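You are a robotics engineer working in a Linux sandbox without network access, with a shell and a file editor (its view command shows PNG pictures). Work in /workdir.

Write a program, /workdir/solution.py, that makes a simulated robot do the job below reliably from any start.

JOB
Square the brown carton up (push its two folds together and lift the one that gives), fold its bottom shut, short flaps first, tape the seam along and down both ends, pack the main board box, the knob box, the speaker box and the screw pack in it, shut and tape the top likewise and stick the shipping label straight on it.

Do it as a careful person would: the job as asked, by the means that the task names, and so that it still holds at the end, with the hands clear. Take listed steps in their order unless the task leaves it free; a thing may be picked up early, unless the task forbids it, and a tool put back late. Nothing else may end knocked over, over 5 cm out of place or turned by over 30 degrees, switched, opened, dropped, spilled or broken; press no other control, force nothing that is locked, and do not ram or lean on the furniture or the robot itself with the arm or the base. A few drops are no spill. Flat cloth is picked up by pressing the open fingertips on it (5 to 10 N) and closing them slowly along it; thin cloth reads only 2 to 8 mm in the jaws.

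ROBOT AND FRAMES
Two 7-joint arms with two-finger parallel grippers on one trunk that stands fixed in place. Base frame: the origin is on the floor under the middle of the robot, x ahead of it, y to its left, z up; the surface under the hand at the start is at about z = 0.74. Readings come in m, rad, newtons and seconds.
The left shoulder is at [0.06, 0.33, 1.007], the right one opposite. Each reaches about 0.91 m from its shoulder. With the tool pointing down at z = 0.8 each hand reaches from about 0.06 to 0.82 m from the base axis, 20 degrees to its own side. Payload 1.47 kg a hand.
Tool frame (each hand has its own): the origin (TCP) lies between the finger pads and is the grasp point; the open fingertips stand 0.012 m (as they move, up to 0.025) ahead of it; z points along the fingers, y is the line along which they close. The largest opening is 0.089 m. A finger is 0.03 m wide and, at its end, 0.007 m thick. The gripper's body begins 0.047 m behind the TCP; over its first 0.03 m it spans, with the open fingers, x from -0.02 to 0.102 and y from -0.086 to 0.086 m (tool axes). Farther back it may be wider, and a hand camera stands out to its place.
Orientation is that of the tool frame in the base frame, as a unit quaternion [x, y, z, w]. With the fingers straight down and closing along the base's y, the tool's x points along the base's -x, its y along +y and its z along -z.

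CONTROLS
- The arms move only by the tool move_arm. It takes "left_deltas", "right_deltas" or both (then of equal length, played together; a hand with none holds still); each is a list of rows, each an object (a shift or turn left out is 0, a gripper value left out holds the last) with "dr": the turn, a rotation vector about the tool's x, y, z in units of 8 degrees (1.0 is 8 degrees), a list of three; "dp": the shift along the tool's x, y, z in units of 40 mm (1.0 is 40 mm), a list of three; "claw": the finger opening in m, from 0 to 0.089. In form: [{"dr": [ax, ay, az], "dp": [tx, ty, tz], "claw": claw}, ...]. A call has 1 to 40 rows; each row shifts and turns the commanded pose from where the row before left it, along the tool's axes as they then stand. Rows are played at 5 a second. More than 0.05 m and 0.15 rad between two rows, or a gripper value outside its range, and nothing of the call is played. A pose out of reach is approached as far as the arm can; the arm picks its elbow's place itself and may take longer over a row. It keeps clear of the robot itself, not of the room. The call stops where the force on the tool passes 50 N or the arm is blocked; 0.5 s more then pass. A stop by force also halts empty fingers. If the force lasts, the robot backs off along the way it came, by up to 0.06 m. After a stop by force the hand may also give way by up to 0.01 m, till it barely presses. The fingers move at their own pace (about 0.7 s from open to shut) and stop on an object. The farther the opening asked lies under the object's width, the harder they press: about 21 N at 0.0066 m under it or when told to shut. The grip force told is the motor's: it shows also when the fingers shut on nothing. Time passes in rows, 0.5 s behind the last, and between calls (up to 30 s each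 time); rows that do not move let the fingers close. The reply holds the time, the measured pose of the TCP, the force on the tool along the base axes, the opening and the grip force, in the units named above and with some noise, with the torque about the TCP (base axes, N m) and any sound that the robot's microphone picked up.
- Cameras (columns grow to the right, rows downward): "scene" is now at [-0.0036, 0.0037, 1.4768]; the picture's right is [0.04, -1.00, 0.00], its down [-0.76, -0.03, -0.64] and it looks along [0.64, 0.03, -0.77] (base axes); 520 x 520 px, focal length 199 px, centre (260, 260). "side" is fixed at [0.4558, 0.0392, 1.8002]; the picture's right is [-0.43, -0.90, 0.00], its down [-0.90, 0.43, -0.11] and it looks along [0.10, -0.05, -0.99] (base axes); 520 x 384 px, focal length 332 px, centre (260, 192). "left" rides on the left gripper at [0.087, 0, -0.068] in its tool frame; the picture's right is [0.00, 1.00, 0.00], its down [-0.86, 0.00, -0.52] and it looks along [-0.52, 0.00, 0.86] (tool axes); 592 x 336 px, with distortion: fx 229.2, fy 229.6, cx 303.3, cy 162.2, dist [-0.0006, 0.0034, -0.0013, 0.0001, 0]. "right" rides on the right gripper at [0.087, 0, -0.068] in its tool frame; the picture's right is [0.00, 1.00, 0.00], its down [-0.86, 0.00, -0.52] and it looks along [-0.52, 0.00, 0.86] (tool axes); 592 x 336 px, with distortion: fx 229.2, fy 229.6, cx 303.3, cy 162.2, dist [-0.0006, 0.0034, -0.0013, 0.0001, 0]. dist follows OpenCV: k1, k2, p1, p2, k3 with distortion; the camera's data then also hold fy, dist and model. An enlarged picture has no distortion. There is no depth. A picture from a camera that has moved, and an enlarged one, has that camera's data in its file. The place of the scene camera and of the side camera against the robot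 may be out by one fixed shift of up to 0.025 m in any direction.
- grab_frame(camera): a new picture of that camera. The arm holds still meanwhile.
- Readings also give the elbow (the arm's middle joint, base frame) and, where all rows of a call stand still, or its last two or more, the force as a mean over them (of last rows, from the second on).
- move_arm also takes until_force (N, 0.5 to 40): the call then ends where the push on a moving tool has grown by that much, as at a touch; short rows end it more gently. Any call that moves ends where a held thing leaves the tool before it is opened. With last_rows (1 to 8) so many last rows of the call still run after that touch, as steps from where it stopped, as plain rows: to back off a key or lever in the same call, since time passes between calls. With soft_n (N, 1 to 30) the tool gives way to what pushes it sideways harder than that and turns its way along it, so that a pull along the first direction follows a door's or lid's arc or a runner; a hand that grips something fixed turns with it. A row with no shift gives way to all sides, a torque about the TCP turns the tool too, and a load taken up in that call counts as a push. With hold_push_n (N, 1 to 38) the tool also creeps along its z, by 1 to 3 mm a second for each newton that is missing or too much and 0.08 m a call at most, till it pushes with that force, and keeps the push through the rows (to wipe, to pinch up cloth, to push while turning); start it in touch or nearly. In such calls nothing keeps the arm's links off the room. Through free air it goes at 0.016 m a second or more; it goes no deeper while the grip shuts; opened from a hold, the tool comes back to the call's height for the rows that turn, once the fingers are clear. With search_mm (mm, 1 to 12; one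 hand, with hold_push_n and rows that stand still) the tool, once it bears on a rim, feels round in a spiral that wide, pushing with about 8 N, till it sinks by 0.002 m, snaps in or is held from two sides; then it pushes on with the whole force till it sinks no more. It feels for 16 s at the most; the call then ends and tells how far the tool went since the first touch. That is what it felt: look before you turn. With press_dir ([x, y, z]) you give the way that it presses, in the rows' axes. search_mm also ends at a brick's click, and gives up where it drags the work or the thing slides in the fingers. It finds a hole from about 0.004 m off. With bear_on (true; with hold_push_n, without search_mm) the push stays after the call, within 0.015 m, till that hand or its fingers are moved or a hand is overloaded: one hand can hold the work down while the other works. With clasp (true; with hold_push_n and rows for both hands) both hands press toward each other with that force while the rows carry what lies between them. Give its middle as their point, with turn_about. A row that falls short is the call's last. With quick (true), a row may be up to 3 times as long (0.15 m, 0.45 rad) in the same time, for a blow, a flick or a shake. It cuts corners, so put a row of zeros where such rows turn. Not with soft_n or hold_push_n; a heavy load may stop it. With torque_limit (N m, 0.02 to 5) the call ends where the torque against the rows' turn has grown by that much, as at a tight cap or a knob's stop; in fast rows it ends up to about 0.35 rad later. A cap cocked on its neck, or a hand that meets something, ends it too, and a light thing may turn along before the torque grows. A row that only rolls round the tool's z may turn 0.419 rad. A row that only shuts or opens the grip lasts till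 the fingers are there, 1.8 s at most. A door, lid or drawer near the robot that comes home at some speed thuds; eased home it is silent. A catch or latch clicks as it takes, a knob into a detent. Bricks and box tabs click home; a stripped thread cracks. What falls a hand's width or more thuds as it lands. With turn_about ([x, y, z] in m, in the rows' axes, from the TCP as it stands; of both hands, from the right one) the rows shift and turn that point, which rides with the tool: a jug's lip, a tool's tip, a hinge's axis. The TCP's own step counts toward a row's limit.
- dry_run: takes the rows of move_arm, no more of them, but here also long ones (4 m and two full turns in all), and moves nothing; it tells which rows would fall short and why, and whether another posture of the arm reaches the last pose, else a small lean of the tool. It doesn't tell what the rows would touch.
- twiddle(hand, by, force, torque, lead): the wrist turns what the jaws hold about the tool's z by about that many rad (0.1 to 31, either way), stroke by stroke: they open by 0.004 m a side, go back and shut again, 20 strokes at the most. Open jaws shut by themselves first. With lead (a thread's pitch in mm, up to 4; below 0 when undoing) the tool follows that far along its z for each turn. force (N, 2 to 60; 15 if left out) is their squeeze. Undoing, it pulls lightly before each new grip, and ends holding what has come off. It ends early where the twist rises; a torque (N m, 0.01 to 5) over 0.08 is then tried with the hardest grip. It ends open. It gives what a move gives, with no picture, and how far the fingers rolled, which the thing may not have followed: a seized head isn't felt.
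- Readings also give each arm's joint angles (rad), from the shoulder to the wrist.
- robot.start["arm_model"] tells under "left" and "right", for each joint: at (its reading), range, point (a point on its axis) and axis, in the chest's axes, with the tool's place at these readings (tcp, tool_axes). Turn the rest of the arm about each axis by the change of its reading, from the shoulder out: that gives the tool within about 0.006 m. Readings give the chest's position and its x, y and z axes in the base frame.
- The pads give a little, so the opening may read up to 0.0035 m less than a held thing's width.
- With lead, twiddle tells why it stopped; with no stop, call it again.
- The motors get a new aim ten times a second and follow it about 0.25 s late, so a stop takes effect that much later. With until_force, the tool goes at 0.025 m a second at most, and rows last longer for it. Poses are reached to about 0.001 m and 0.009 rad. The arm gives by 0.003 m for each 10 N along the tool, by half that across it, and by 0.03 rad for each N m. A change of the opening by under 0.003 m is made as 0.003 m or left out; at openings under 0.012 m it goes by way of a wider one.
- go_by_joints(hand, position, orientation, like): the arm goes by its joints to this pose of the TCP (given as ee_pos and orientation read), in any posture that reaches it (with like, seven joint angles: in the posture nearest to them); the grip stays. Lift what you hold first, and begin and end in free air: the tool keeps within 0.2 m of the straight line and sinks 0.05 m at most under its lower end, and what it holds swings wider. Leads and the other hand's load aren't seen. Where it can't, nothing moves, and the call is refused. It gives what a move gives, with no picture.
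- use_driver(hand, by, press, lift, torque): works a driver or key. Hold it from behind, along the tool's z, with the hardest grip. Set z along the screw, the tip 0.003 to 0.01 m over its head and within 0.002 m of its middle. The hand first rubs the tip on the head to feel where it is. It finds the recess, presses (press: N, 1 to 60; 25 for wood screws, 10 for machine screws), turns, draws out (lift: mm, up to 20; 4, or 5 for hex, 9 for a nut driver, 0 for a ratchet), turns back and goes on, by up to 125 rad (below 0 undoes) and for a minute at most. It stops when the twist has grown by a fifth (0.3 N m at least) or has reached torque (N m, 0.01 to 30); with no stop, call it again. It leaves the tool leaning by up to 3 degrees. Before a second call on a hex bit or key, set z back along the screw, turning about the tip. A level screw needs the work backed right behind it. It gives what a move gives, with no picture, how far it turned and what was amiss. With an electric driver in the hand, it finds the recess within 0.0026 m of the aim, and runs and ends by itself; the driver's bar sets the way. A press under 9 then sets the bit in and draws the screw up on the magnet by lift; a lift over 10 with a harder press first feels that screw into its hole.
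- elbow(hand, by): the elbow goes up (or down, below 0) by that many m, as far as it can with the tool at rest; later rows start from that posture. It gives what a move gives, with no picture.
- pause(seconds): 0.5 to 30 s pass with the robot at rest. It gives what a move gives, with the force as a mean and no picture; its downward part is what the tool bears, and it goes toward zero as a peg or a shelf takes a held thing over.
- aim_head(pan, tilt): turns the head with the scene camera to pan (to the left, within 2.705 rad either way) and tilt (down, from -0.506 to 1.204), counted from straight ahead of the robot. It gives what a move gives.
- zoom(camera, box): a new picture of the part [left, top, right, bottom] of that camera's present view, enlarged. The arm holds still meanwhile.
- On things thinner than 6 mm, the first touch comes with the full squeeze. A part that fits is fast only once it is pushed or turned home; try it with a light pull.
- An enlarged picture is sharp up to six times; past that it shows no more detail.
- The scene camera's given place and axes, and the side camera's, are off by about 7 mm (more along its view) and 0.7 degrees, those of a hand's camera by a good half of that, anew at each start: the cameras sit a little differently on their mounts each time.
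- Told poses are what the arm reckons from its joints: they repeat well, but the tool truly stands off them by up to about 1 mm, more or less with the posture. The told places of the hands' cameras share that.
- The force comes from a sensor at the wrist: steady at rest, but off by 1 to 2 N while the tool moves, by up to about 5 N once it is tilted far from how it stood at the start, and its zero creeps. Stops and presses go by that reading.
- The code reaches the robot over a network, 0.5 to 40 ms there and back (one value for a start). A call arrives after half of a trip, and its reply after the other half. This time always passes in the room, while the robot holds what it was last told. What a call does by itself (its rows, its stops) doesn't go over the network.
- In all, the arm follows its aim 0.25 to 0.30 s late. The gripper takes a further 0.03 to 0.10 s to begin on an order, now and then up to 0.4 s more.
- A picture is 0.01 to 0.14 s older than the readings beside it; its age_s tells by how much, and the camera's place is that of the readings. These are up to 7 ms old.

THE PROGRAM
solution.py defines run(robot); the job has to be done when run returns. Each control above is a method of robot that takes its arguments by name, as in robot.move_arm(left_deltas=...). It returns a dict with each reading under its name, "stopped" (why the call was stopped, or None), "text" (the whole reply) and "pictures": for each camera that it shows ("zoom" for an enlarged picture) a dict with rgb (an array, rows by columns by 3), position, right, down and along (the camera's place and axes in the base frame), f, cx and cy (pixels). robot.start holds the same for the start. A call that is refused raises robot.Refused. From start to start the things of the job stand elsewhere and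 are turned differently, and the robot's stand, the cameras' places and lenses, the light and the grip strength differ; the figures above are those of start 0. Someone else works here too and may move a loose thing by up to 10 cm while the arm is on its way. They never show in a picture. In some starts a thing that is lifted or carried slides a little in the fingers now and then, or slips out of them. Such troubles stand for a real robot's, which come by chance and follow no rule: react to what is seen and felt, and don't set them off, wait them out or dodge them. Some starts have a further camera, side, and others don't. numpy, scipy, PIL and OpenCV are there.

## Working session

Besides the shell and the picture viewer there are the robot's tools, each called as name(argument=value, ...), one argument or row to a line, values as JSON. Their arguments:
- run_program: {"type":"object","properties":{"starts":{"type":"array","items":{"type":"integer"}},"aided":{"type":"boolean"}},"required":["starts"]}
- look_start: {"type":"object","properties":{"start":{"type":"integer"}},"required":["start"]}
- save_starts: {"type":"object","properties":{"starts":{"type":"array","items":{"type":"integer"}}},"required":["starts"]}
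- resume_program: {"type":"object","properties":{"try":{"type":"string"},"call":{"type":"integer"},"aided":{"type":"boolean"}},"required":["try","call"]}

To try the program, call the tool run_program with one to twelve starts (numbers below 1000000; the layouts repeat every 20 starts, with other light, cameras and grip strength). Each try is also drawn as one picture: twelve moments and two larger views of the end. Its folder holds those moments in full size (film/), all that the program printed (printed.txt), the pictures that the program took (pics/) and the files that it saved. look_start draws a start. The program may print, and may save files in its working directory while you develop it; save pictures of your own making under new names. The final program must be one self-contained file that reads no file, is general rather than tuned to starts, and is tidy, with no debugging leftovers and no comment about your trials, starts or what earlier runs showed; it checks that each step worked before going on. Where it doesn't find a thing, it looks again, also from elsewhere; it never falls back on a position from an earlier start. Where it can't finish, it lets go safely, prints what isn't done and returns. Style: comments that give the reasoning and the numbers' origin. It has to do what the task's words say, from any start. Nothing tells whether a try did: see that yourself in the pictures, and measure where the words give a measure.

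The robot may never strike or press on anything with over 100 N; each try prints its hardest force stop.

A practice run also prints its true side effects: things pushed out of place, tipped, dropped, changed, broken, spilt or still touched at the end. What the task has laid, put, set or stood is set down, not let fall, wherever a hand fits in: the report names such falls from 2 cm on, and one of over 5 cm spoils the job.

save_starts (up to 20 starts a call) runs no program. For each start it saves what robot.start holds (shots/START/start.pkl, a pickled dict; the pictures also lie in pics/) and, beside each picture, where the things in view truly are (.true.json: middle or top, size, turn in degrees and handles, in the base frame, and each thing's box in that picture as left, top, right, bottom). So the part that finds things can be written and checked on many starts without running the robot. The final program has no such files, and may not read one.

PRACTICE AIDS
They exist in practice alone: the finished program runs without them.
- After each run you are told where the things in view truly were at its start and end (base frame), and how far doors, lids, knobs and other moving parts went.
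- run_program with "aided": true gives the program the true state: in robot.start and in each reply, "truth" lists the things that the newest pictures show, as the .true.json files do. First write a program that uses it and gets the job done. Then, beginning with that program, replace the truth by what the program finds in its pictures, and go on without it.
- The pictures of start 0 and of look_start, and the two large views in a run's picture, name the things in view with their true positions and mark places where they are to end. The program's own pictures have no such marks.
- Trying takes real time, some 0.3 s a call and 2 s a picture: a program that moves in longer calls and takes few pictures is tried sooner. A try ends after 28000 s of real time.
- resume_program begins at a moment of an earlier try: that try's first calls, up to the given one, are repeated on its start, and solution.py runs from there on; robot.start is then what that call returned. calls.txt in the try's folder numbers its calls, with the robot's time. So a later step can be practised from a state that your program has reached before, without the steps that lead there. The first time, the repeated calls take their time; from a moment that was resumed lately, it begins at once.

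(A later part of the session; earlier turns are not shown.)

```bash
cd /workdir/src; cat p3.py p4.py
```

```text
# ---------------------------------------------------------------- things

# A colour is log(R/B), 2 log(G/sqrt(RB)) and a little of log brightness, each less the table's.
# Shade, exposure and a camera's colour cast drop out of the first two.
BROWN, ORANGE, BLUE = vec(0.74, 0.06, 0), vec(1.35, 0.26, 0), vec(-0.6, -0.03, 0)
WHITE, PINK, GREEN, YELLOW = vec(0.24, -0.05, 0), vec(0.47, -0.61, 0), vec(-0.08, 0.92, 0), vec(1.7, 1.04, 0)
PAPER, DARK = vec(0.19, -0.02, 0.05), vec(0.1, -0.05, -0.13)

# How far a fit may go from its first guess: shifts along x, y and z, turns about them, and leans of y and z toward x.
ON_TABLE = vec(0.05, 0.05, 0, 0, 0, 0.5, 0, 0)
FLOATING, SKEWED, LEANING = (ON_TABLE + np.eye(8)[i] * spread for i, spread in ((2, 0.05), (6, 0.03), (7, 0.5)))


def box(x, y, z):
    """The corners of a box; a single number stands for plus and minus that."""
    return block(*[(-v, v) if np.isscalar(v) else v for v in (x, y, z)])


def drum(x, y, radius, z):
    return np.array([vec(x, y, level) + radius * heading(a) for a in range(0, 360, 15) for level in z])


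class Shape(NamedTuple):
    """What a thing looks like, in its own frame, whose origin is on the table."""
    colour: np.ndarray
    parts: tuple            # convex parts whose common outline is looked for
    period: float = 180     # it looks the same when turned by this
    vague: tuple = ()       # parts of uncertain place that may hide some of that outline
    bulk: tuple = ()        # parts of other colours, which only count as obstacles
    ground: np.ndarray = vec(0, 0, 0)    # the colour that it is seen against
    give: np.ndarray = ON_TABLE

    @property
    def size(self):
        return np.ptp(np.vstack(self.parts), axis=0)

    def solids(self, spot):
        ends = [(part.min(0), part.max(0)) for part in self.parts + self.vague + self.bulk]
        return [Solid(Spot(*spot.pose.carries((low + high) / 2)[:2], spot.yaw), (*(high - low)[:2], high[2]))
                for low, high in ends]


# Sizes are measured on the things. An item's long side is its x.
ITEMS = {'main board box': Shape(PINK, (box(0.0525, 0.026, (0, 0.026)),)),
         'knob box': Shape(WHITE, (box(0.039, 0.021, (0, 0.028)),)),
         'speaker box': Shape(GREEN, (box(0.023, 0.023, (0, 0.03)),), 90),
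         'screw pack': Shape(YELLOW, (drum(0, 0, 0.023, (0, 0.033)),), 15)}

# The tape gun lies on its side. Its x runs from the handle to the roller, along the handle's middle.
GUN = Shape(BLUE, (box((-0.15, -0.025), 0.0102, (0.0145, 0.0435)), drum(0.037, 0.027, 0.0357, (0.0545,))), 360,
            bulk=(drum(0.037, 0.027, 0.0535, (0, 0.057)), box((0.03, 0.154), (-0.048, 0.005), (0, 0.058))))

# The label lies on the feeder and stands out over its front; x points from its front to its back.
LABEL = Shape(PAPER, (box(0.057, 0.046, (0.075,)),), 360, bulk=(box((-0.033, 0.085), 0.06, (0, 0.075)),), ground=DARK)

# The leaflet leans back from its lower edge. Only its lower part is seen against the table.
LEAFLET = Shape(WHITE, (np.vstack([box((0,), 0.21, (0,)), box((0.06,), 0.21, (0.118,))]),), 360,
                vague=(np.vstack([box((0.055,), 0.21, (0.108,)), box((0.135,), 0.21, (0.265,))]),
                       box((0.01, 0.193), 0.21, (0, 0.003))))

# The carton's x runs along its long walls. LONG and WIDE are half its outside, WALL is its height.
LONG, WIDE, WALL, FLAP = 0.119, 0.0935, 0.096, 0.092
END = WALL / 2 + FLAP
# The rim's height over the table: standing on the top flaps, and on the shut bottom. FLOOR is the floor's inside.
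UPENDED, UPRIGHT, FLOOR = 0.187, 0.098, 0.008

# Flat, its origin is the middle of the long wall that lies on the table, and the fold at -x is a little raised.
FLAT = Shape(BROWN, (box(0.113, END, (0, 0.003)), box((-0.293, -0.067), END, (0.0105, 0.0135)),
                     np.vstack([box((0.113,), END - 0.004, (0.0065,)), box((-0.063,), END - 0.004, (0.0135,))]),
                     np.vstack([box((-0.117,), END - 0.004, (0,)), box((-0.293,), END - 0.004, (0.007,))]),
                     np.vstack([box((0.115,), WALL / 2, (0, 0.0065)), box((-0.295,), WALL / 2, (0.007, 0.0135))])), 360)
TUBE = Shape(BROWN, (box(LONG - 0.004, END, (0, 2 * WIDE)), box(LONG, END - 0.008, (0.004, 2 * WIDE - 0.004))),
             give=LEANING)


def standing(rim, shut=False):
    """The carton with its rim so high over the table."""
    flaps = () if shut else (box(LONG + 0.004, WIDE + 0.004, (rim + 0.004, rim + FLAP)),)
    walls = (box(LONG - 0.004, WIDE, (0.001, rim + 0.003 * shut)), box(LONG, WIDE - 0.004, (0.008, rim - 0.002)))
    return Shape(BROWN, walls, vague=flaps, give=SKEWED)


# ---------------------------------------------------------------- seeing

def moved(pose, by):
    lean = np.array([[1, by[6], math.sin(by[7])], [0, 1, 0], [0, 0, math.cos(by[7])]]) if len(by) > 6 else np.eye(3)
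    return Pose(pose.carries(by[:3]), pose.R @ Rotation.from_rotvec(by[3:6]).as_matrix() @ lean)


def spot_of(pose):
    return Spot(*pose.p[:2], math.degrees(math.atan2(pose.R[1, 0], pose.R[0, 0])))


def sample(image, uv):
    return cv2.remap(image, np.float32(uv - 0.5), None, cv2.INTER_LINEAR, borderMode=cv2.BORDER_REPLICATE)


class Edges(NamedTuple):
    """Points on a thing's outline, and where the picture shows its edge beside each."""
    local: np.ndarray
    normals: np.ndarray
    seen: np.ndarray
    sharp: np.ndarray

    def misfit(self, view, pose):
        return ((view.project(pose.carries(self.local)) - self.seen) * self.normals).sum(1)


class View:
    """A picture without distortion. The camera's axes are right, down and along."""

    def __init__(self, picture):
        self.told = self.camera = Pose(vec(*picture['position']),
                                       np.column_stack([picture[k] for k in ('right', 'down', 'along')]))
        self.f, self.centre = picture['f'], vec(picture['cx'], picture['cy'])
        self.size = vec(*picture['rgb'].shape[1::-1])
        r, g, b = np.log(cv2.GaussianBlur(np.float32(picture['rgb']), (0, 0), 0.7) + 4).transpose(2, 0, 1)
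        self.colours = np.dstack([r - b, 2 * g - r - b, 0.05 * (r + g + b)])

    def project(self, points):
        local = (points - self.camera.p) @ self.camera.R
        return self.centre + self.f * local[..., :2] / np.maximum(local[..., 2:], 0.01)

    def onto(self, uv, z):
        """Where the rays through these pixels meet the level z."""
        rays = np.hstack([(uv - self.centre) / self.f, np.ones((len(uv), 1))]) @ self.camera.R.T
        return self.camera.p + rays * (z - self.camera.p[2]) / rays[:, 2:]

    def shows(self, uv):
        return ((uv > 4) & (uv < self.size - 4)).all(-1)

    def scale(self, point):
        """Pixels to a metre, at this point."""
        return self.f / np.linalg.norm(point - self.camera.p)

    def likeness(self, colour, ground=vec(0, 0, 0)):
        apart = np.linalg.norm((self.colours - colour)[..., :2], axis=2)
        return np.float32(np.clip(1.15 - apart / np.linalg.norm(colour - ground), 0, 1))

    def depth(self, shape, point):
        """How far each pixel's colour lies along the way from the ground's to the thing's, with print closed over."""
        way, width = shape.colour - shape.ground, 2 * int(0.003 * self.scale(point)) + 1
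        depth = np.float32(np.clip((self.colours - shape.ground) @ way / (way @ way), -0.1, 1.15))
        return cv2.morphologyEx(depth, cv2.MORPH_CLOSE, np.ones((width, width)))

    def outline(self, shape, pose):
        """Points every few pixels along the visible outline, in the thing's frame, with their outward normals."""
        hulls = []
        for part in shape.parts + shape.vague:
            uv = self.project(pose.carries(part))
            order = cv2.convexHull(np.float32(uv), returnPoints=False)[:, 0]
            sides = np.roll(uv[order], -1, 0) - uv[order]
            lengths = np.linalg.norm(sides, axis=1)
            hulls.append((part[order], uv[order], sides[:, ::-1] * (1, -1) / lengths[:, None], lengths))
        local, normals = [], []
        for corners, _, outward, lengths in hulls[:len(shape.parts)]:
            for a, b, normal, count in zip(corners, np.roll(corners, -1, 0), outward, np.minimum(lengths // 5 + 1, 60)):
                local += [a + (b - a) * (k + 0.5) / count for k in range(int(count))]
                normals += [normal] * int(count)
        local, normals = np.array(local), np.array(normals)
        beside = self.project(pose.carries(local)) + 0.5 * normals
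        free = self.shows(beside)
        for _, corners, outward, _ in hulls:
            free &= ((beside[:, None] - corners) * outward).sum(2).max(1) > 0
        return local[free], normals[free]

    def edges(self, shape, pose, reach, depth):
        """Looks across the outline, by reach either way, for the step from the thing's colour to the ground's."""
        local, normals = self.outline(shape, pose)
        if len(local) < 10:
            return None
        uv, span = self.project(pose.carries(local)), max(reach * self.scale(pose.p), 3)
        across = np.arange(-span - 3, span + 3, 0.25)
        profiles = sample(depth, uv[:, None] + across[:, None] * normals[:, None])
        slope = np.arange(-12, 13) * np.exp(-(np.arange(-12, 13) / 7) ** 2)
        steps = cv2.filter2D(profiles, -1, -2 * slope[None] / abs(slope).sum())
        best = (steps * (1 - 0.5 * abs(across) / span) * (abs(across) <= span)).argmax(1)
        return Edges(local, normals, uv + across[best, None] * normals, steps[np.arange(len(best)), best] > 0.2)

    def fit(self, shape, guess):
        """Moves the outline onto the picture's edges. Returns the pose and the share of the outline borne out."""
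        depth, give, by = self.depth(shape, guess.p), shape.give, np.zeros(8)
        for reach in np.geomspace(min(shape.size[:2].min() / 3, 0.04), 0.003, 5):
            edges = self.edges(shape, moved(guess, by * give), reach, depth)
            if edges is None:
                return guess, 0
            slack = max(reach * self.scale(guess.p) / 4, 0.7)
            by = least_squares(lambda t: np.append(edges.misfit(self, moved(guess, t * give)) * edges.sharp / slack, t),
                               by, loss='cauchy', max_nfev=12).x
        pose = moved(guess, by * give)
        near = abs(edges.misfit(self, pose)) < max(0.0025 * self.scale(pose.p), 1.5)
        inside = sample(self.likeness(shape.colour, shape.ground), (edges.seen - 2 * edges.normals)[None])[0]
        return pose, np.mean(near & edges.sharp & (inside > 0.35))

    def search(self, shape, around, radius, yaws, allowed=lambda spot: True):
        """The best fit within radius of around. Fits start where a stencil of the outline best matches the colour."""
        cell, level = shape.size[:2].min() / 12, TABLE + np.vstack(shape.parts)[:, 2].mean()
        rim = int(np.linalg.norm(np.vstack(shape.parts), axis=1).max() / cell) + 4
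        steps = np.arange(-int(radius / cell) - rim, int(radius / cell) + rim + 1) * cell
        grid = np.dstack([*np.meshgrid(around[0] + steps, around[1] + steps), np.full((len(steps),) * 2, level)])
        uv = self.project(grid)
        alike = self.likeness(shape.colour, shape.ground) * self.depth(shape, Spot(*around).pose.p).clip(0, 1)
        plan = sample(alike, uv) * self.shows(uv)
        matches = []
        for yaw in yaws:
            stencil = np.zeros((2 * rim + 1,) * 2, np.float32)
            for part in shape.parts + shape.vague:
                shadow = self.onto(self.project(Spot(*around[:2], yaw).pose.carries(part)), level)[:, :2] - vec(*around[:2])
                cv2.fillConvexPoly(stencil, cv2.convexHull(np.int32(np.round(shadow / cell + rim))), 1)
            border = cv2.dilate(stencil, np.ones((5, 5))) - stencil
            matches.append(cv2.matchTemplate(np.float32(plan), stencil / stencil.sum() - border / border.sum(), cv2.TM_CCORR))
        matches, fits = np.array(matches), [(None, 0)]
        for _ in range(6):
            turn, row, column = np.unravel_index(matches.argmax(), matches.shape)
            if matches[turn, row, column] < 0.1:
                break
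            matches[:, max(row - 5, 0):row + 6, max(column - 5, 0):column + 6] = 0
            pose, share = self.fit(shape, Spot(*grid[row + rim, column + rim, :2], yaws[turn]).pose)
            if allowed(spot_of(pose)):
                fits.append((pose, share))
        return max(fits, key=lambda fit: fit[1])

    def table_colour(self):
        """The table fills a good third of the work area, and but for the gun's handle nothing there is bluer."""
        uv = self.project(block(np.arange(0.45, 0.7, 0.01), np.arange(-0.6, 0.35, 0.01), (TABLE,)))
        colours = sample(self.colours, uv[None, self.shows(uv)])[0]
        ranked = colours[colours[:, 0].argsort()]
        return np.median(ranked[len(ranked) // 10:len(ranked) // 3], 0)


def calibrate(views, guess):
    """Finds how each camera sits on its mount from (camera, view) pairs of the flat carton.

    A hand camera's errors change sides when the hand is turned round, so the views together fix the carton's
    place; the carton in turn fixes the scene camera. The spreads are those stated for the cameras."""
    cameras = ('scene',) + HANDS
    spread = np.concatenate([[0.02] * 3, [0.01] * 3] + [[0.003] * 3, [0.005] * 3] * 2 + [ON_TABLE])

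    def place(t):
        mounts = dict(zip(cameras, (t * spread)[:18].reshape(3, 6)))
        for camera, view in views:
            view.camera = moved(view.told, mounts[camera])
        return mounts, moved(guess, (t * spread)[18:])

    # Each view is first fitted alone, so that its edges are the right ones whatever its camera's error.
    sights = []
    for _, view in views:
        pose = view.fit(FLAT._replace(give=vec(0.01, 0.01, 0.02, 0.02, 0.02, 0.02, 0, 0)), view.fit(FLAT, guess)[0])[0]
        sights.append((view, view.edges(FLAT, pose, 0.003, view.depth(FLAT, pose.p))))
    if any(edges is None for _, edges in sights):
        return None, None, 1

    def misfits(t):
        pose = place(t)[1]
        return np.concatenate([edges.misfit(view, pose)[edges.sharp] / view.scale(pose.p) for view, edges in sights])

    t = np.zeros(len(spread))
    for slack in (0.01, 0.002):
        t = least_squares(lambda t: np.append(misfits(t) / slack, t), t, loss='soft_l1').x
    return (*place(t), np.median(abs(misfits(t))))

class Scene:
    """Takes the pictures, and keeps where the things were last seen."""

    def __init__(self, bot):
        self.bot, self.shapes, self.spots = bot, {}, {}
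        self.whole = {hand: View(bot.last['pictures'][hand]) for hand in HANDS}
        self.rides = {hand: bot.pose(hand).inverse().then(self.whole[hand].told) for hand in HANDS}
        self.mounts = {camera: np.zeros(6) for camera in ('scene',) + HANDS}
        self.tints = {}      # the table's colour in each camera
        self.table = None    # the table's outline

    def note(self, name, shape, spot):
        self.shapes[name], self.spots[name], self.bot.solids[name] = shape, spot, shape.solids(spot)
        return spot

    def view(self, camera, points):
        """An enlarged picture of these points."""
        whole = self.whole[camera]
        if camera in HANDS:
            self.bot.call('pause', seconds=0.5)    # a picture is older than the readings, so the hand has to rest
            whole.camera = self.bot.pose(camera).then(self.rides[camera])
        uv = whole.project(points)
        half = whole.size / 2 * np.clip((np.ptp(uv, axis=0) / whole.size).max(), 1 / 6, 0.98)
        middle = np.clip((uv.min(0) + uv.max(0)) / 2, half, whole.size - half)
        corners = np.append(middle - half, middle + half).clip(0, np.tile(whole.size, 2))
        view = View(self.bot.call('zoom', camera=camera, box=corners.tolist())['pictures']['zoom'])
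        view.camera = moved(view.told, self.mounts[camera])
        if camera not in self.tints:
            self.tints[camera] = view.table_colour()
        view.colours -= self.tints[camera]
        return view

    def view_of(self, shape, around, radius, camera='scene'):
        return self.view(camera, np.vstack([Spot(*around).pose.carries(np.vstack(shape.parts)) + corner
                                            for corner in box(radius + 0.015, radius + 0.015, (0,))]))

    def margin(self, point):
        """How far inside the table's edge a point lies."""
        return cv2.pointPolygonTest(self.table, (float(point[0]), float(point[1])), True)

    def look(self, name, shape, around, radius, camera='scene', turn=180):
        """Looks for a thing within radius and turn of around. Returns its pose, or None."""
        def allowed(spot):
            inside = name not in ('carton', 'leaflet') and clearance(spot.pose.p + Z * 0.02, self.bot.obstacles(name, *ITEMS)) < 0
            return self.margin(spot) > -0.02 and not inside and abs(wrapped(spot.yaw - around.yaw, shape.period)) < turn + 10

        yaws = around.yaw + np.arange(-min(turn, shape.period / 2), min(turn, shape.period / 2) + 1, 10)
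        pose, share = self.view_of(shape, around, radius, camera).search(shape, around, radius, yaws, allowed)
        if share < 0.6:
            return None
        if radius > 2 * shape.size.max():    # it was small in that picture
            return self.look(name, shape, spot_of(pose), 0.02, camera, 20)
        spot = spot_of(pose)
        self.note(name, shape, spot._replace(yaw=around.yaw + wrapped(spot.yaw - around.yaw, shape.period)))
        return pose

    def overlook(self, hand, around, height=0.3):
        """Holds a hand's camera straight over a place, or as near to that as the arm reaches."""
        arm, point = self.bot.arms[hand], vec(around[0], around[1], TABLE)
        eye = point + Z * height + arm.pull(point, 0.72)
        camera = Pose(eye, frame(point - eye, np.cross(point - arm.points[1], Z)))
        self.bot.reach(hand, camera.then(self.rides[hand].inverse()))

    def locate(self, name, shape=None, around=None, radius=0.12, hands=HANDS, turn=180):
        """Finds a thing from the head; failing that with these hands out of the way, and then from above."""
        shape, around = shape or self.shapes[name], around or self.spots[name]
        pose = self.look(name, shape, around, radius, turn=turn)
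        if pose is None and hands:
            self.bot.park(*hands)
            pose = self.look(name, shape, around, radius + 0.1, turn=turn)
        places = [(around.x, around.y), *block((0.45, 0.75), (0.25, -0.15, -0.55), (0,))]
        for place in places:
            hand = 'left' if place[1] > -0.1 else 'right'
            if pose is None and hand in hands and math.dist(place[:2], around[:2]) < radius + 0.25:
                self.overlook(hand, place, 0.3 + shape.size[2] * 0.6)
                pose = self.look(name, shape, Spot(*place[:2], around.yaw), 0.25, hand, turn)
                self.bot.park(hand)
        expect(pose is not None, 'the %s is not to be seen' % name)
        return pose

    def stands(self, name):
        """Whether a thing still stands where it was seen, though arms may hide half of it now."""
        shape, spot = self.shapes[name], self.spots[name]
        pose, share = self.view_of(shape, spot, 0.02).fit(shape, spot.pose)
        return share > 0.3 and spot_of(pose).matches(spot, 0.004, 2, shape.period)

    def survey(self):
        """Finds the table and all things on it, and calibrates the cameras."""
        bot = self.bot
        bot.call('aim_head', pan=0.0, tilt=0.95)
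        bot.park(*HANDS)
        self.whole['scene'] = View(bot.call('grab_frame', camera='scene')['pictures']['scene'])
        self.trace_table()
        # The head's height is known only to some 3 cm. How far off the table the carton seems to lie corrects it.
        pose = self.look('carton', FLAT._replace(give=FLOATING), Spot(0.5, -0.12, 90), 0.25, turn=50)
        if pose is not None:
            self.mounts['scene'][:3] -= (pose.p[2] - TABLE) * self.whole['scene'].told.R[2]
        self.locate('leaflet', LEAFLET, Spot(0.8, -0.15, 0), 0.25, (), turn=30)
        self.locate('carton', FLAT, Spot(0.5, -0.12, 90), 0.25, turn=50)
        self.calibrate()
        self.trace_table()
        self.locate('leaflet', hands=(), turn=10)
        self.locate('label', LABEL, Spot(0.68, 0.12, 0), 0.25, turn=50)
        self.locate('gun', GUN, Spot(0.58, -0.55, 0), 0.22)
        for name, shape in ITEMS.items():
            self.locate(name, shape, Spot(0.56, 0.1, 0), 0.33)

    def trace_table(self):
        """The table's outline is the hull of the large patches of its colour."""
        grid = block(np.arange(0.1, 1.2, 0.005), np.arange(-1, 0.7, 0.005), (TABLE,)).reshape(220, -1, 3)
        view = self.view('scene', box((0.25, 1), (-0.8, 0.5), (TABLE,)))
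        uv = view.project(grid)
        alike = np.linalg.norm(cv2.blur(sample(view.colours, uv), (3, 3)) * (1, 1, 1.8), axis=2) < 0.1
        patches = cv2.morphologyEx(np.uint8(alike & view.shows(uv)), cv2.MORPH_OPEN, np.ones((5, 5)))
        _, labels, stats, _ = cv2.connectedComponentsWithStats(patches)
        large = (stats[labels, cv2.CC_STAT_AREA] > 1000) & (labels > 0)
        expect(large.any(), 'the table is not to be seen')
        self.table = cv2.convexHull(np.float32(grid[large, :2]))

    def calibrate(self):
        """Each hand looks at the flat carton from both sides."""
        self.locate('carton', turn=20)
        spot, views = self.spots['carton'], []
        for hand in HANDS:
            for lean, x, back, height in ((31, -1, 0.1, 0.24), (0, 1, 0.08, 0.27)):
                local = Pose(vec(-0.09 + SIDE[hand] * 0.05, back, height), leaning(Y, lean, x * Y))
                pose = spot.pose.then(local)
                self.bot.reach(hand, pose.shifted(self.bot.arms[hand].pull(pose.p, 0.64)))
                views.append((hand, self.view_of(FLAT, spot, 0.03, hand)))
            self.bot.park(hand)
        expect(self.stands('carton'), 'the carton has been moved')
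        views.append(('scene', self.view_of(FLAT, spot, 0.03)))
        mounts, pose, misfit = calibrate(views, spot.pose)
        expect(misfit < 0.0005, 'the cameras do not agree')
        self.mounts = mounts
        self.note('carton', FLAT, spot_of(pose))
```

```bash
cd /workdir/src; sed -n 1,345p p5.py
```

```text
# ---------------------------------------------------------------- hand poses at the carton

class Rim(NamedTuple):
    """A frame on the carton: m runs along the long walls, and h across them, to the right of m."""
    c: np.ndarray
    m: np.ndarray
    h: np.ndarray

    def at(self, m=0.0, h=0.0, z=0.0):
        return self.c + self.m * m + self.h * h + Z * z


def rim_of(spot, height):
    return Rim(vec(spot.x, spot.y, TABLE + height), heading(spot.yaw), heading(spot.yaw - 90))


def squeezing(rim, hand, angle):
    """Closed fingers on the flat carton's fold, when the end wall at the raised fold has come up by angle.

    The right hand goes round that wall's hinge. The left hand is the stop, and leans out of the way of the other end
    wall. Both draw the carton to the right, so that the leaning hand stays over the place that the carton has left."""
    c, s = cs(angle)
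    slide, radius = 0.073 * (1 - c), 0.173 - min(0.013, angle * 0.0005)
    if hand == 'left':
        m, z, lean = 0.116, 0.002 + angle * 0.0001, 5 + 0.39 * angle
    else:
        m, z, lean = -0.115 - radius * c, max(0.002 + radius * s, 0.0045), min(15 + 0.4 * angle, 50)
    return placing((0, SIDE[hand] * 0.007, TIP), rim.at(m - slide, z=z), leaning(SIDE[hand] * rim.m, lean, rim.h))


def folding(hinge, out, angle, lean, radius=0.068):
    """Closed fingers on the outside of a flap that is folded in by angle."""
    c, s = cs(angle)
    along, normal, R = Z * c - out * s, out * c + Z * s, leaning(out, lean, out)
    nearest = (box(0.015, 0.007, (0,)) @ R.T @ normal).min()
    return placing((0, 0, TIP), hinge + along * radius + normal * (0.002 - nearest), R)


def side_pinch(rim, angle):
    """The long flap at +h, folded in by angle and held by its side edge, which leaves the space over the carton free."""
    c, s = cs(angle)
    along = Z * c - rim.h * s
    return Pose(rim.at(0.113, 0.091, -0.0015) + along * 0.068, frame(-rim.m * cs(65)[1] - along * cs(65)[0], -along))


def top_pinch(rim):
    """The upright long flap at -h, held from above."""
    return Pose(rim.at(h=-0.091, z=0.08), frame(-Z, -rim.m))


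# The gun is held just behind its roll, where its weight twists the grip least. Its roller is 0.012 in radius.
GUN_GRASP, HANDLE, ROLLER = Pose(vec(-0.04, 0, 0.038), frame(-Z, X)), 0.021, vec(0.1415, -0.036, 0.029)


def taping(rim, m, z, lean):
    """The gun with its roller's axis at m and z, and its handle leant from upright toward +m."""
    c, s = cs(lean)
    return placing(ROLLER, rim.at(m, z=z), np.column_stack([-Z * c - rim.m * s, Z * s - rim.m * c, -rim.h]))


def label_pinch(point, ahead, pitch):
    """Fingertips at point, one over and one under a label that runs on along ahead."""
    c, s = cs(pitch)
    return placing((0, 0, TIP), point, frame(ahead * c - Z * s, np.cross(ahead, Z)))


def grasps(shape, tilts):
    """Ways to hold an item across its width, as the tool's poses in its frame. The fingers end 4 mm over the table."""
    alongs = (0, -0.012, 0.012) if shape.size[0] > 0.06 else (0,)
    for tilt in tilts:
        for turn in np.arange(0, 360, max(shape.period, 30)):
            for along in alongs:
                point = heading(turn) * along + Z * (0.015 + 0.012 * abs(cs(tilt)[1]))
                yield placing((0, 0, 0.012), point, leaning(heading(turn), tilt, heading(turn)))


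# The hand fits only into the middle of the carton, its camera along the seam. So each item goes in there, at this
# m and h, and the long ones are then pushed aside to the last h. That puts all four side by side on the floor.
SLOTS = {'main board box': (-0.051, -0.008, -0.058), 'knob box': (0.051, -0.008, -0.063),
         'speaker box': (-0.036, 0.011, None), 'screw pack': (0.036, 0.011, None)}
INSIDE, OVER = vec(LONG, WIDE) - 0.004, 0.197    # lifted by OVER from the floor, an item passes over the flaps


# ---------------------------------------------------------------- the job

class Job:
    def __init__(self, robot):
        self.bot = Bot(robot)
        self.scene = Scene(self.bot)
        self.held = {}           # for a hand that holds something: its name, the grasp and the width
        self.height = UPENDED    # of the rim that is uppermost
        self.across = self.along = self.gun_home = None

    def steps(self):
        closing = [('fold the short flaps of the %s in', self.fold_short_flaps),
                   ('fold one long flap of the %s in', self.fold_far_flap),
                   ('turn the seam of the %s toward the robot', lambda: self.swing(self.along)),
                   ('fold the other long flap of the %s in', self.fold_last_flap),
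                   ('tape the %s', self.tape)]
        return [('find the things', self.look_round),
                ('make room', self.make_room),
                ('square the carton up', self.square_up),
                ('stand it on its head', self.tip_up),
                *[(what % 'bottom', step) for what, step in closing],
                ('turn it over', self.turn_over),
                ('turn it across', lambda: self.swing(self.across)),
                *[('pack the ' + name, lambda name=name: self.pack(name)) for name in SLOTS],
                *[(what % 'top', step) for what, step in closing],
                ('stick the label on', self.stick_label),
                ('tidy up', self.tidy_up)]

    def look_round(self):
        """The work spots lie where both arms work well, and far enough from the table's edge to carry the carton."""
        self.scene.survey()
        edge = next(x for x in np.arange(0.1, 0.6, 0.005) if self.scene.margin((x, -0.15)) > 0)
        self.across, self.along = Spot(max(0.47, edge + 0.075), -0.135, 90), Spot(max(0.5, edge + 0.11), -0.15, 180)
        self.gun_home = self.scene.spots['gun']

    # ------------------------------------------------------------ taking and setting down

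    def is_easy(self, hand, *paths):
        return all(self.bot.plan(hand, path)[1].min() < 2 for path in paths)

    def room(self, name, at, width):
        """How near the hand comes to other things when it goes down on this one."""
        return gap(hand_outline(width + 0.016), [at.backed(0.13), at], self.bot.obstacles(name))

    def take(self, hand, name, grasp, width, way=()):
        """Grips a thing on the table and lifts it, after a last look with the hand's camera."""
        bot, scene = self.bot, self.scene
        shape, spot = scene.shapes[name], scene.spots[name]
        bot.reach(hand, spot.pose.then(grasp).backed(0.13), spot.pose.then(grasp), *way)
        bot.grip(hand, 0.089)
        bot.move(**{hand: spot.pose.then(grasp).backed(0.05)}, step=0.025)
        expect(scene.look(name, shape, spot, 0.02, hand, 10), 'the %s is not where it was' % name)
        if shape.period < 30:
            scene.note(name, shape, scene.spots[name]._replace(yaw=spot.yaw))
        expect(scene.spots[name].matches(spot, 0.012, 10), 'the %s has been moved' % name)
        at = scene.spots[name].pose.then(grasp)
        bot.move(**{hand: at.backed(0.045)}, claw=width + 0.016, rest=3)
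        bot.touch(hand, at, 6)
        expect(np.linalg.norm(bot.pose(hand).p - at.p) < 0.004, 'the fingers met something at the ' + name)
        expect(abs(bot.grip(hand, 0) - width) < 0.005, 'the fingers missed the ' + name)
        self.held[hand] = name, grasp, width
        bot.loads[hand] = grasp.inverse().carries(np.vstack(shape.parts + shape.bulk))
        del bot.solids[name]
        bot.move(**{hand: [at.raised(0.02), at.raised(0.1)]}, step=0.015)
        self.check_hold(hand)

    def check_hold(self, hand):
        name, _, width = self.held[hand]
        if self.bot.opening(hand) < width - 0.006:
            self.forget(hand)
            raise Stuck('the %s slipped out of the fingers' % name)

    def forget(self, hand):
        name = self.held.pop(hand)[0]
        self.bot.loads[hand] = np.zeros((0, 3))
        self.scene.note(name, self.scene.shapes[name], self.scene.spots[name])

    def set_down(self, hand, spot, floor=0.0, over=0.1, slowly=0.025):
        """Lowers what the hand holds till it stands, lets go and backs off."""
        bot = self.bot
        name, grasp, width = self.held[hand]
        at = spot.pose.raised(floor).then(grasp)
        bot.reach(hand, at.raised(over), at)
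        self.check_hold(hand)
        bot.move(**{hand: at.raised(slowly)}, step=0.02, rest=1)
        bot.touch(hand, at.raised(-0.012), 4)
        self.check_hold(hand)
        if bot.pose(hand).p[2] - at.p[2] > 0.015:
            bot.move(**{hand: at.raised(over)}, step=0.02)
            raise Stuck('the %s came down on something' % name)
        bot.grip(hand, width + 0.01)
        self.scene.spots[name] = spot
        self.forget(hand)
        bot.sync(hand)
        bot.leave(**{hand: Z * (0.032 if floor else over)})

    def let_go(self):
        """Puts back what the hands hold, and takes them out of the way."""
        bot = self.bot
        bot.sync(*HANDS)
        for hand in HANDS:
            try:
                if hand not in self.held:
                    bot.grip(hand, min(bot.opening(hand) + 0.008, 0.089))
                    bot.leave(**{hand: -0.03 * bot.pose(hand).R[:, 2]})
                bot.leave(**{hand: Z * np.clip(TABLE + 0.33 - bot.pose(hand).p[2], 0, 0.22)})
                if hand in self.held:
                    self.set_down(hand, self.scene.spots[self.held[hand][0]])
                bot.park(hand)
            except (Stuck, bot.robot.Refused) as trouble:
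                print('The %s hand could not get clear: %s' % (hand, trouble))

    # ------------------------------------------------------------ making room

    def squeeze_room(self, hand, u, solids):
        """How near a hand comes to the solids when it squares the carton, working u off the fold's middle."""
        rim = rim_of(self.scene.spots['carton'], 0)
        path = [squeezing(rim, hand, angle).shifted(rim.h * u) for angle in range(0, 121, 10)]
        first = path[0].shifted(rim.m * (0.005 if hand == 'left' else -0.013))
        return gap(hand_outline(0), [first.raised(0.1), first] + path, solids)

    def squeeze_place(self):
        solids = self.bot.obstacles('carton')
        return max((0, -0.015, 0.015, -0.03, 0.03),
                   key=lambda u: min([0.012] + [self.squeeze_room(hand, u, solids) for hand in HANDS]))

    def hinders(self, shape, spot):
        """Whether a thing at this spot would be in the way of squaring the carton or of the work on it."""
        zone = Solid(Spot(self.along.x + 0.04, self.along.y, 0), (0.46, 0.36, 0.1))
        if zone.distance(spot.pose.carries(np.vstack(shape.parts + shape.bulk))).min() < 0:
            return True
        flat = self.scene.shapes['carton'] is FLAT
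        return flat and min(self.squeeze_room(hand, self.squeeze_place(), shape.solids(spot)) for hand in HANDS) < 0.006

    def make_room(self):
        scene = self.scene
        scene.locate('carton', turn=45)
        for name in ITEMS:
            scene.locate(name)
            if self.hinders(ITEMS[name], scene.spots[name]):
                self.move_aside(name)
        scene.locate('gun')
        spot = scene.spots['gun']
        if self.hinders(GUN, spot):
            aside = [spot._replace(y=spot.y - dy) for dy in np.arange(0.03, 0.16, 0.01)]
            target = next((s for s in aside if not self.hinders(GUN, s._replace(y=s.y + 0.01))), aside[-1])
            self.take('right', 'gun', GUN_GRASP, HANDLE)
            self.set_down('right', target)
            self.bot.park('right')

    def move_aside(self, name):
        """Sets an item on a free spot that the left hand reaches with ease."""
        shape, spot, width = ITEMS[name], self.scene.spots[name], ITEMS[name].size[1]
        others, corners = self.bot.obstacles(name), np.vstack(shape.parts)
        places = sorted(block(np.arange(0.3, 0.7, 0.02), np.arange(0.08, 0.42, 0.02), (0,)),
                        key=lambda p: math.dist(p[:2], (0.5, 0.2)))
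        free = [s for p in places for s in (Spot(*p[:2], yaw) for yaw in (0, 90, 180, 270))
                if self.scene.margin(s) > shape.size[0] / 2 + 0.015 and gap(corners, [s.pose], others) > 0.03]
        free = [s for s in free[:60] if not self.hinders(shape, s)]
        for grasp in grasps(shape, (0, 15, -15, 28, -28, 40, -40)):
            at = spot.pose.then(grasp)
            for hand in HANDS if self.room(name, at, width) > 0.002 else ():
                if self.is_easy(hand, [at.backed(0.13), at]):
                    for target in free[:12]:
                        to = target.pose.then(grasp)
                        if self.room(name, to, width) > 0.01 and self.is_easy(hand, [to.raised(0.1), to]):
                            self.take(hand, name, grasp, width)
                            self.set_down(hand, target)
                            self.bot.park(hand)
                            return
        raise Stuck('the %s cannot be taken' % name)

    # ------------------------------------------------------------ moving the carton

    def approach(self, **paths):
        """Brings the hands to the starts of their paths, and makes sure that the carton has not been moved meanwhile."""
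        spot = self.scene.spots['carton']
        for hand, path in paths.items():
            self.bot.reach(hand, *path)
        if not self.scene.stands('carton'):
            self.bot.park(*paths)
            self.scene.locate('carton', turn=45)
            expect(self.scene.spots['carton'].matches(spot, 0.004, 2), 'the carton has been moved')
            for hand, path in paths.items():
                self.bot.reach(hand, *path)

    def see_carton(self, around=None, shut=False, hands=HANDS):
        self.scene.locate('carton', standing(self.height, shut), around, hands=hands, turn=45)
        return rim_of(self.scene.spots['carton'], self.height)

    def square_up(self):
        """Pushes the folds together and lifts the one that gives.

        Card springs back by half at first and less the longer it is held, so the walls are held at 135 degrees
        till they stay square."""
        bot, scene = self.bot, self.scene
        self.make_room()
        spot, u = scene.spots['carton'], self.squeeze_place()
        rim = rim_of(spot, 0)

        def way(hand, *angles):
            return [squeezing(rim, hand, angle).shifted(rim.h * u) for angle in angles]

        beside = {'left': way('left', 0)[0].shifted(rim.m * 0.005), 'right': way('right', 0)[0].shifted(rim.m * -0.013)}
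        self.approach(**{h: [beside[h].raised(0.1), beside[h]] + way(h, 40, 80, 120) for h in HANDS})
        bot.move(**{h: beside[h].raised(0.06) for h in HANDS}, claw=0, rest=3)
        for hand in HANDS:
            bot.touch(hand, beside[hand].raised(-0.006), 4)
            expect(bot.pose(hand).p[2] - beside[hand].p[2] < 0.003, 'a finger did not get down beside the fold')
        bot.move(**beside)
        bot.move(**{h: way(h, 0) for h in HANDS}, step=0.002, rest=2)
        bot.move(**{h: way(h, 4, 7, 10, 15, 20, 25, 30) for h in HANDS}, step=0.003)
        bot.move(**{h: way(h, *range(40, 121, 10)) for h in HANDS}, step=0.006)
        arc = [way('right', a)[0].shifted(rim.m * 0.073 * (cs(120)[0] - cs(a)[0])) for a in range(120, 39, -10)]
        hold = 10
        for _ in range(4):
            bot.call('pause', seconds=hold)
            bot.move(right=arc, step=0.008)
            bot.call('pause', seconds=2)
            tube = scene.locate('carton', TUBE, Spot(*rim.at(-0.13)[:2], spot.yaw), 0.05, (), 20)
            lean = math.degrees(math.asin(tube.R[:, 2] @ tube.R[:, 0]))
            print('lean', lean)
            if lean > -2:
                break
            hold = min(-0.8 * lean, 15)
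            bot.move(right=arc[::-1], step=0.008)
        expect(abs(lean) < 8, 'the carton does not stay square')
        bot.leave(left=rim.m * 0.02 + Z * 0.04, right=Z * 0.04)
        bot.leave(left=rim.m * 0.02 + Z * 0.18, right=Z * 0.08)

    def carry(self, hold, across):
        """Clasps the carton between the half-open fingers of both hands, and carries it.

        hold(hand, share, lift, out) is a hand's pose at a share of the way, out from the wall along across."""
        bot, shares = self.bot, np.linspace(0, 1, 19)

        def both(*how):
            return {hand: hold(hand, *how) for hand in HANDS}

        def squeeze():
            return (bot.force('left') - bot.force('right')) @ across / 2

        self.approach(**{h: [hold(h, 0, 0.12, 0.045), hold(h, 0, 0, 0.02)] + [hold(h, t, 0.04, 0) for t in shares[::2]]
                         + [hold(h, 1, 0, 0), hold(h, 1, 0.1, 0.04)] for h in HANDS})
        bot.move(**both(0, 0.11, 0.04), claw=0.06, rest=2)
        bot.move(**both(0, 0, 0.015), step=0.02, rest=3)
        zero = squeeze()
        for out in np.arange(0.003, -0.0111, -0.002):
            bot.move(**both(0, 0, out), step=0.003, rest=3)
            if squeeze() - zero > 7.5:
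                break
        print('squeeze', out, squeeze() - zero)
        expect(squeeze() - zero > 5, 'the hands do not meet the carton')
        bot.move(**both(0, 0.04, out), step=0.008)
        bot.move(**{h: [hold(h, t, 0.04, out) for t in shares] + [hold(h, 1, 0.01, out)] for h in HANDS}, step=0.012, turn=0.09)
        bot.move(**both(1, -0.001, out), step=0.003, rest=2)
        bot.move(**both(1, 0, 0.03), step=0.005)
        bot.sync(*HANDS)
        bot.move(**both(1, 0.1, 0.04))

    def tip_up(self):
```

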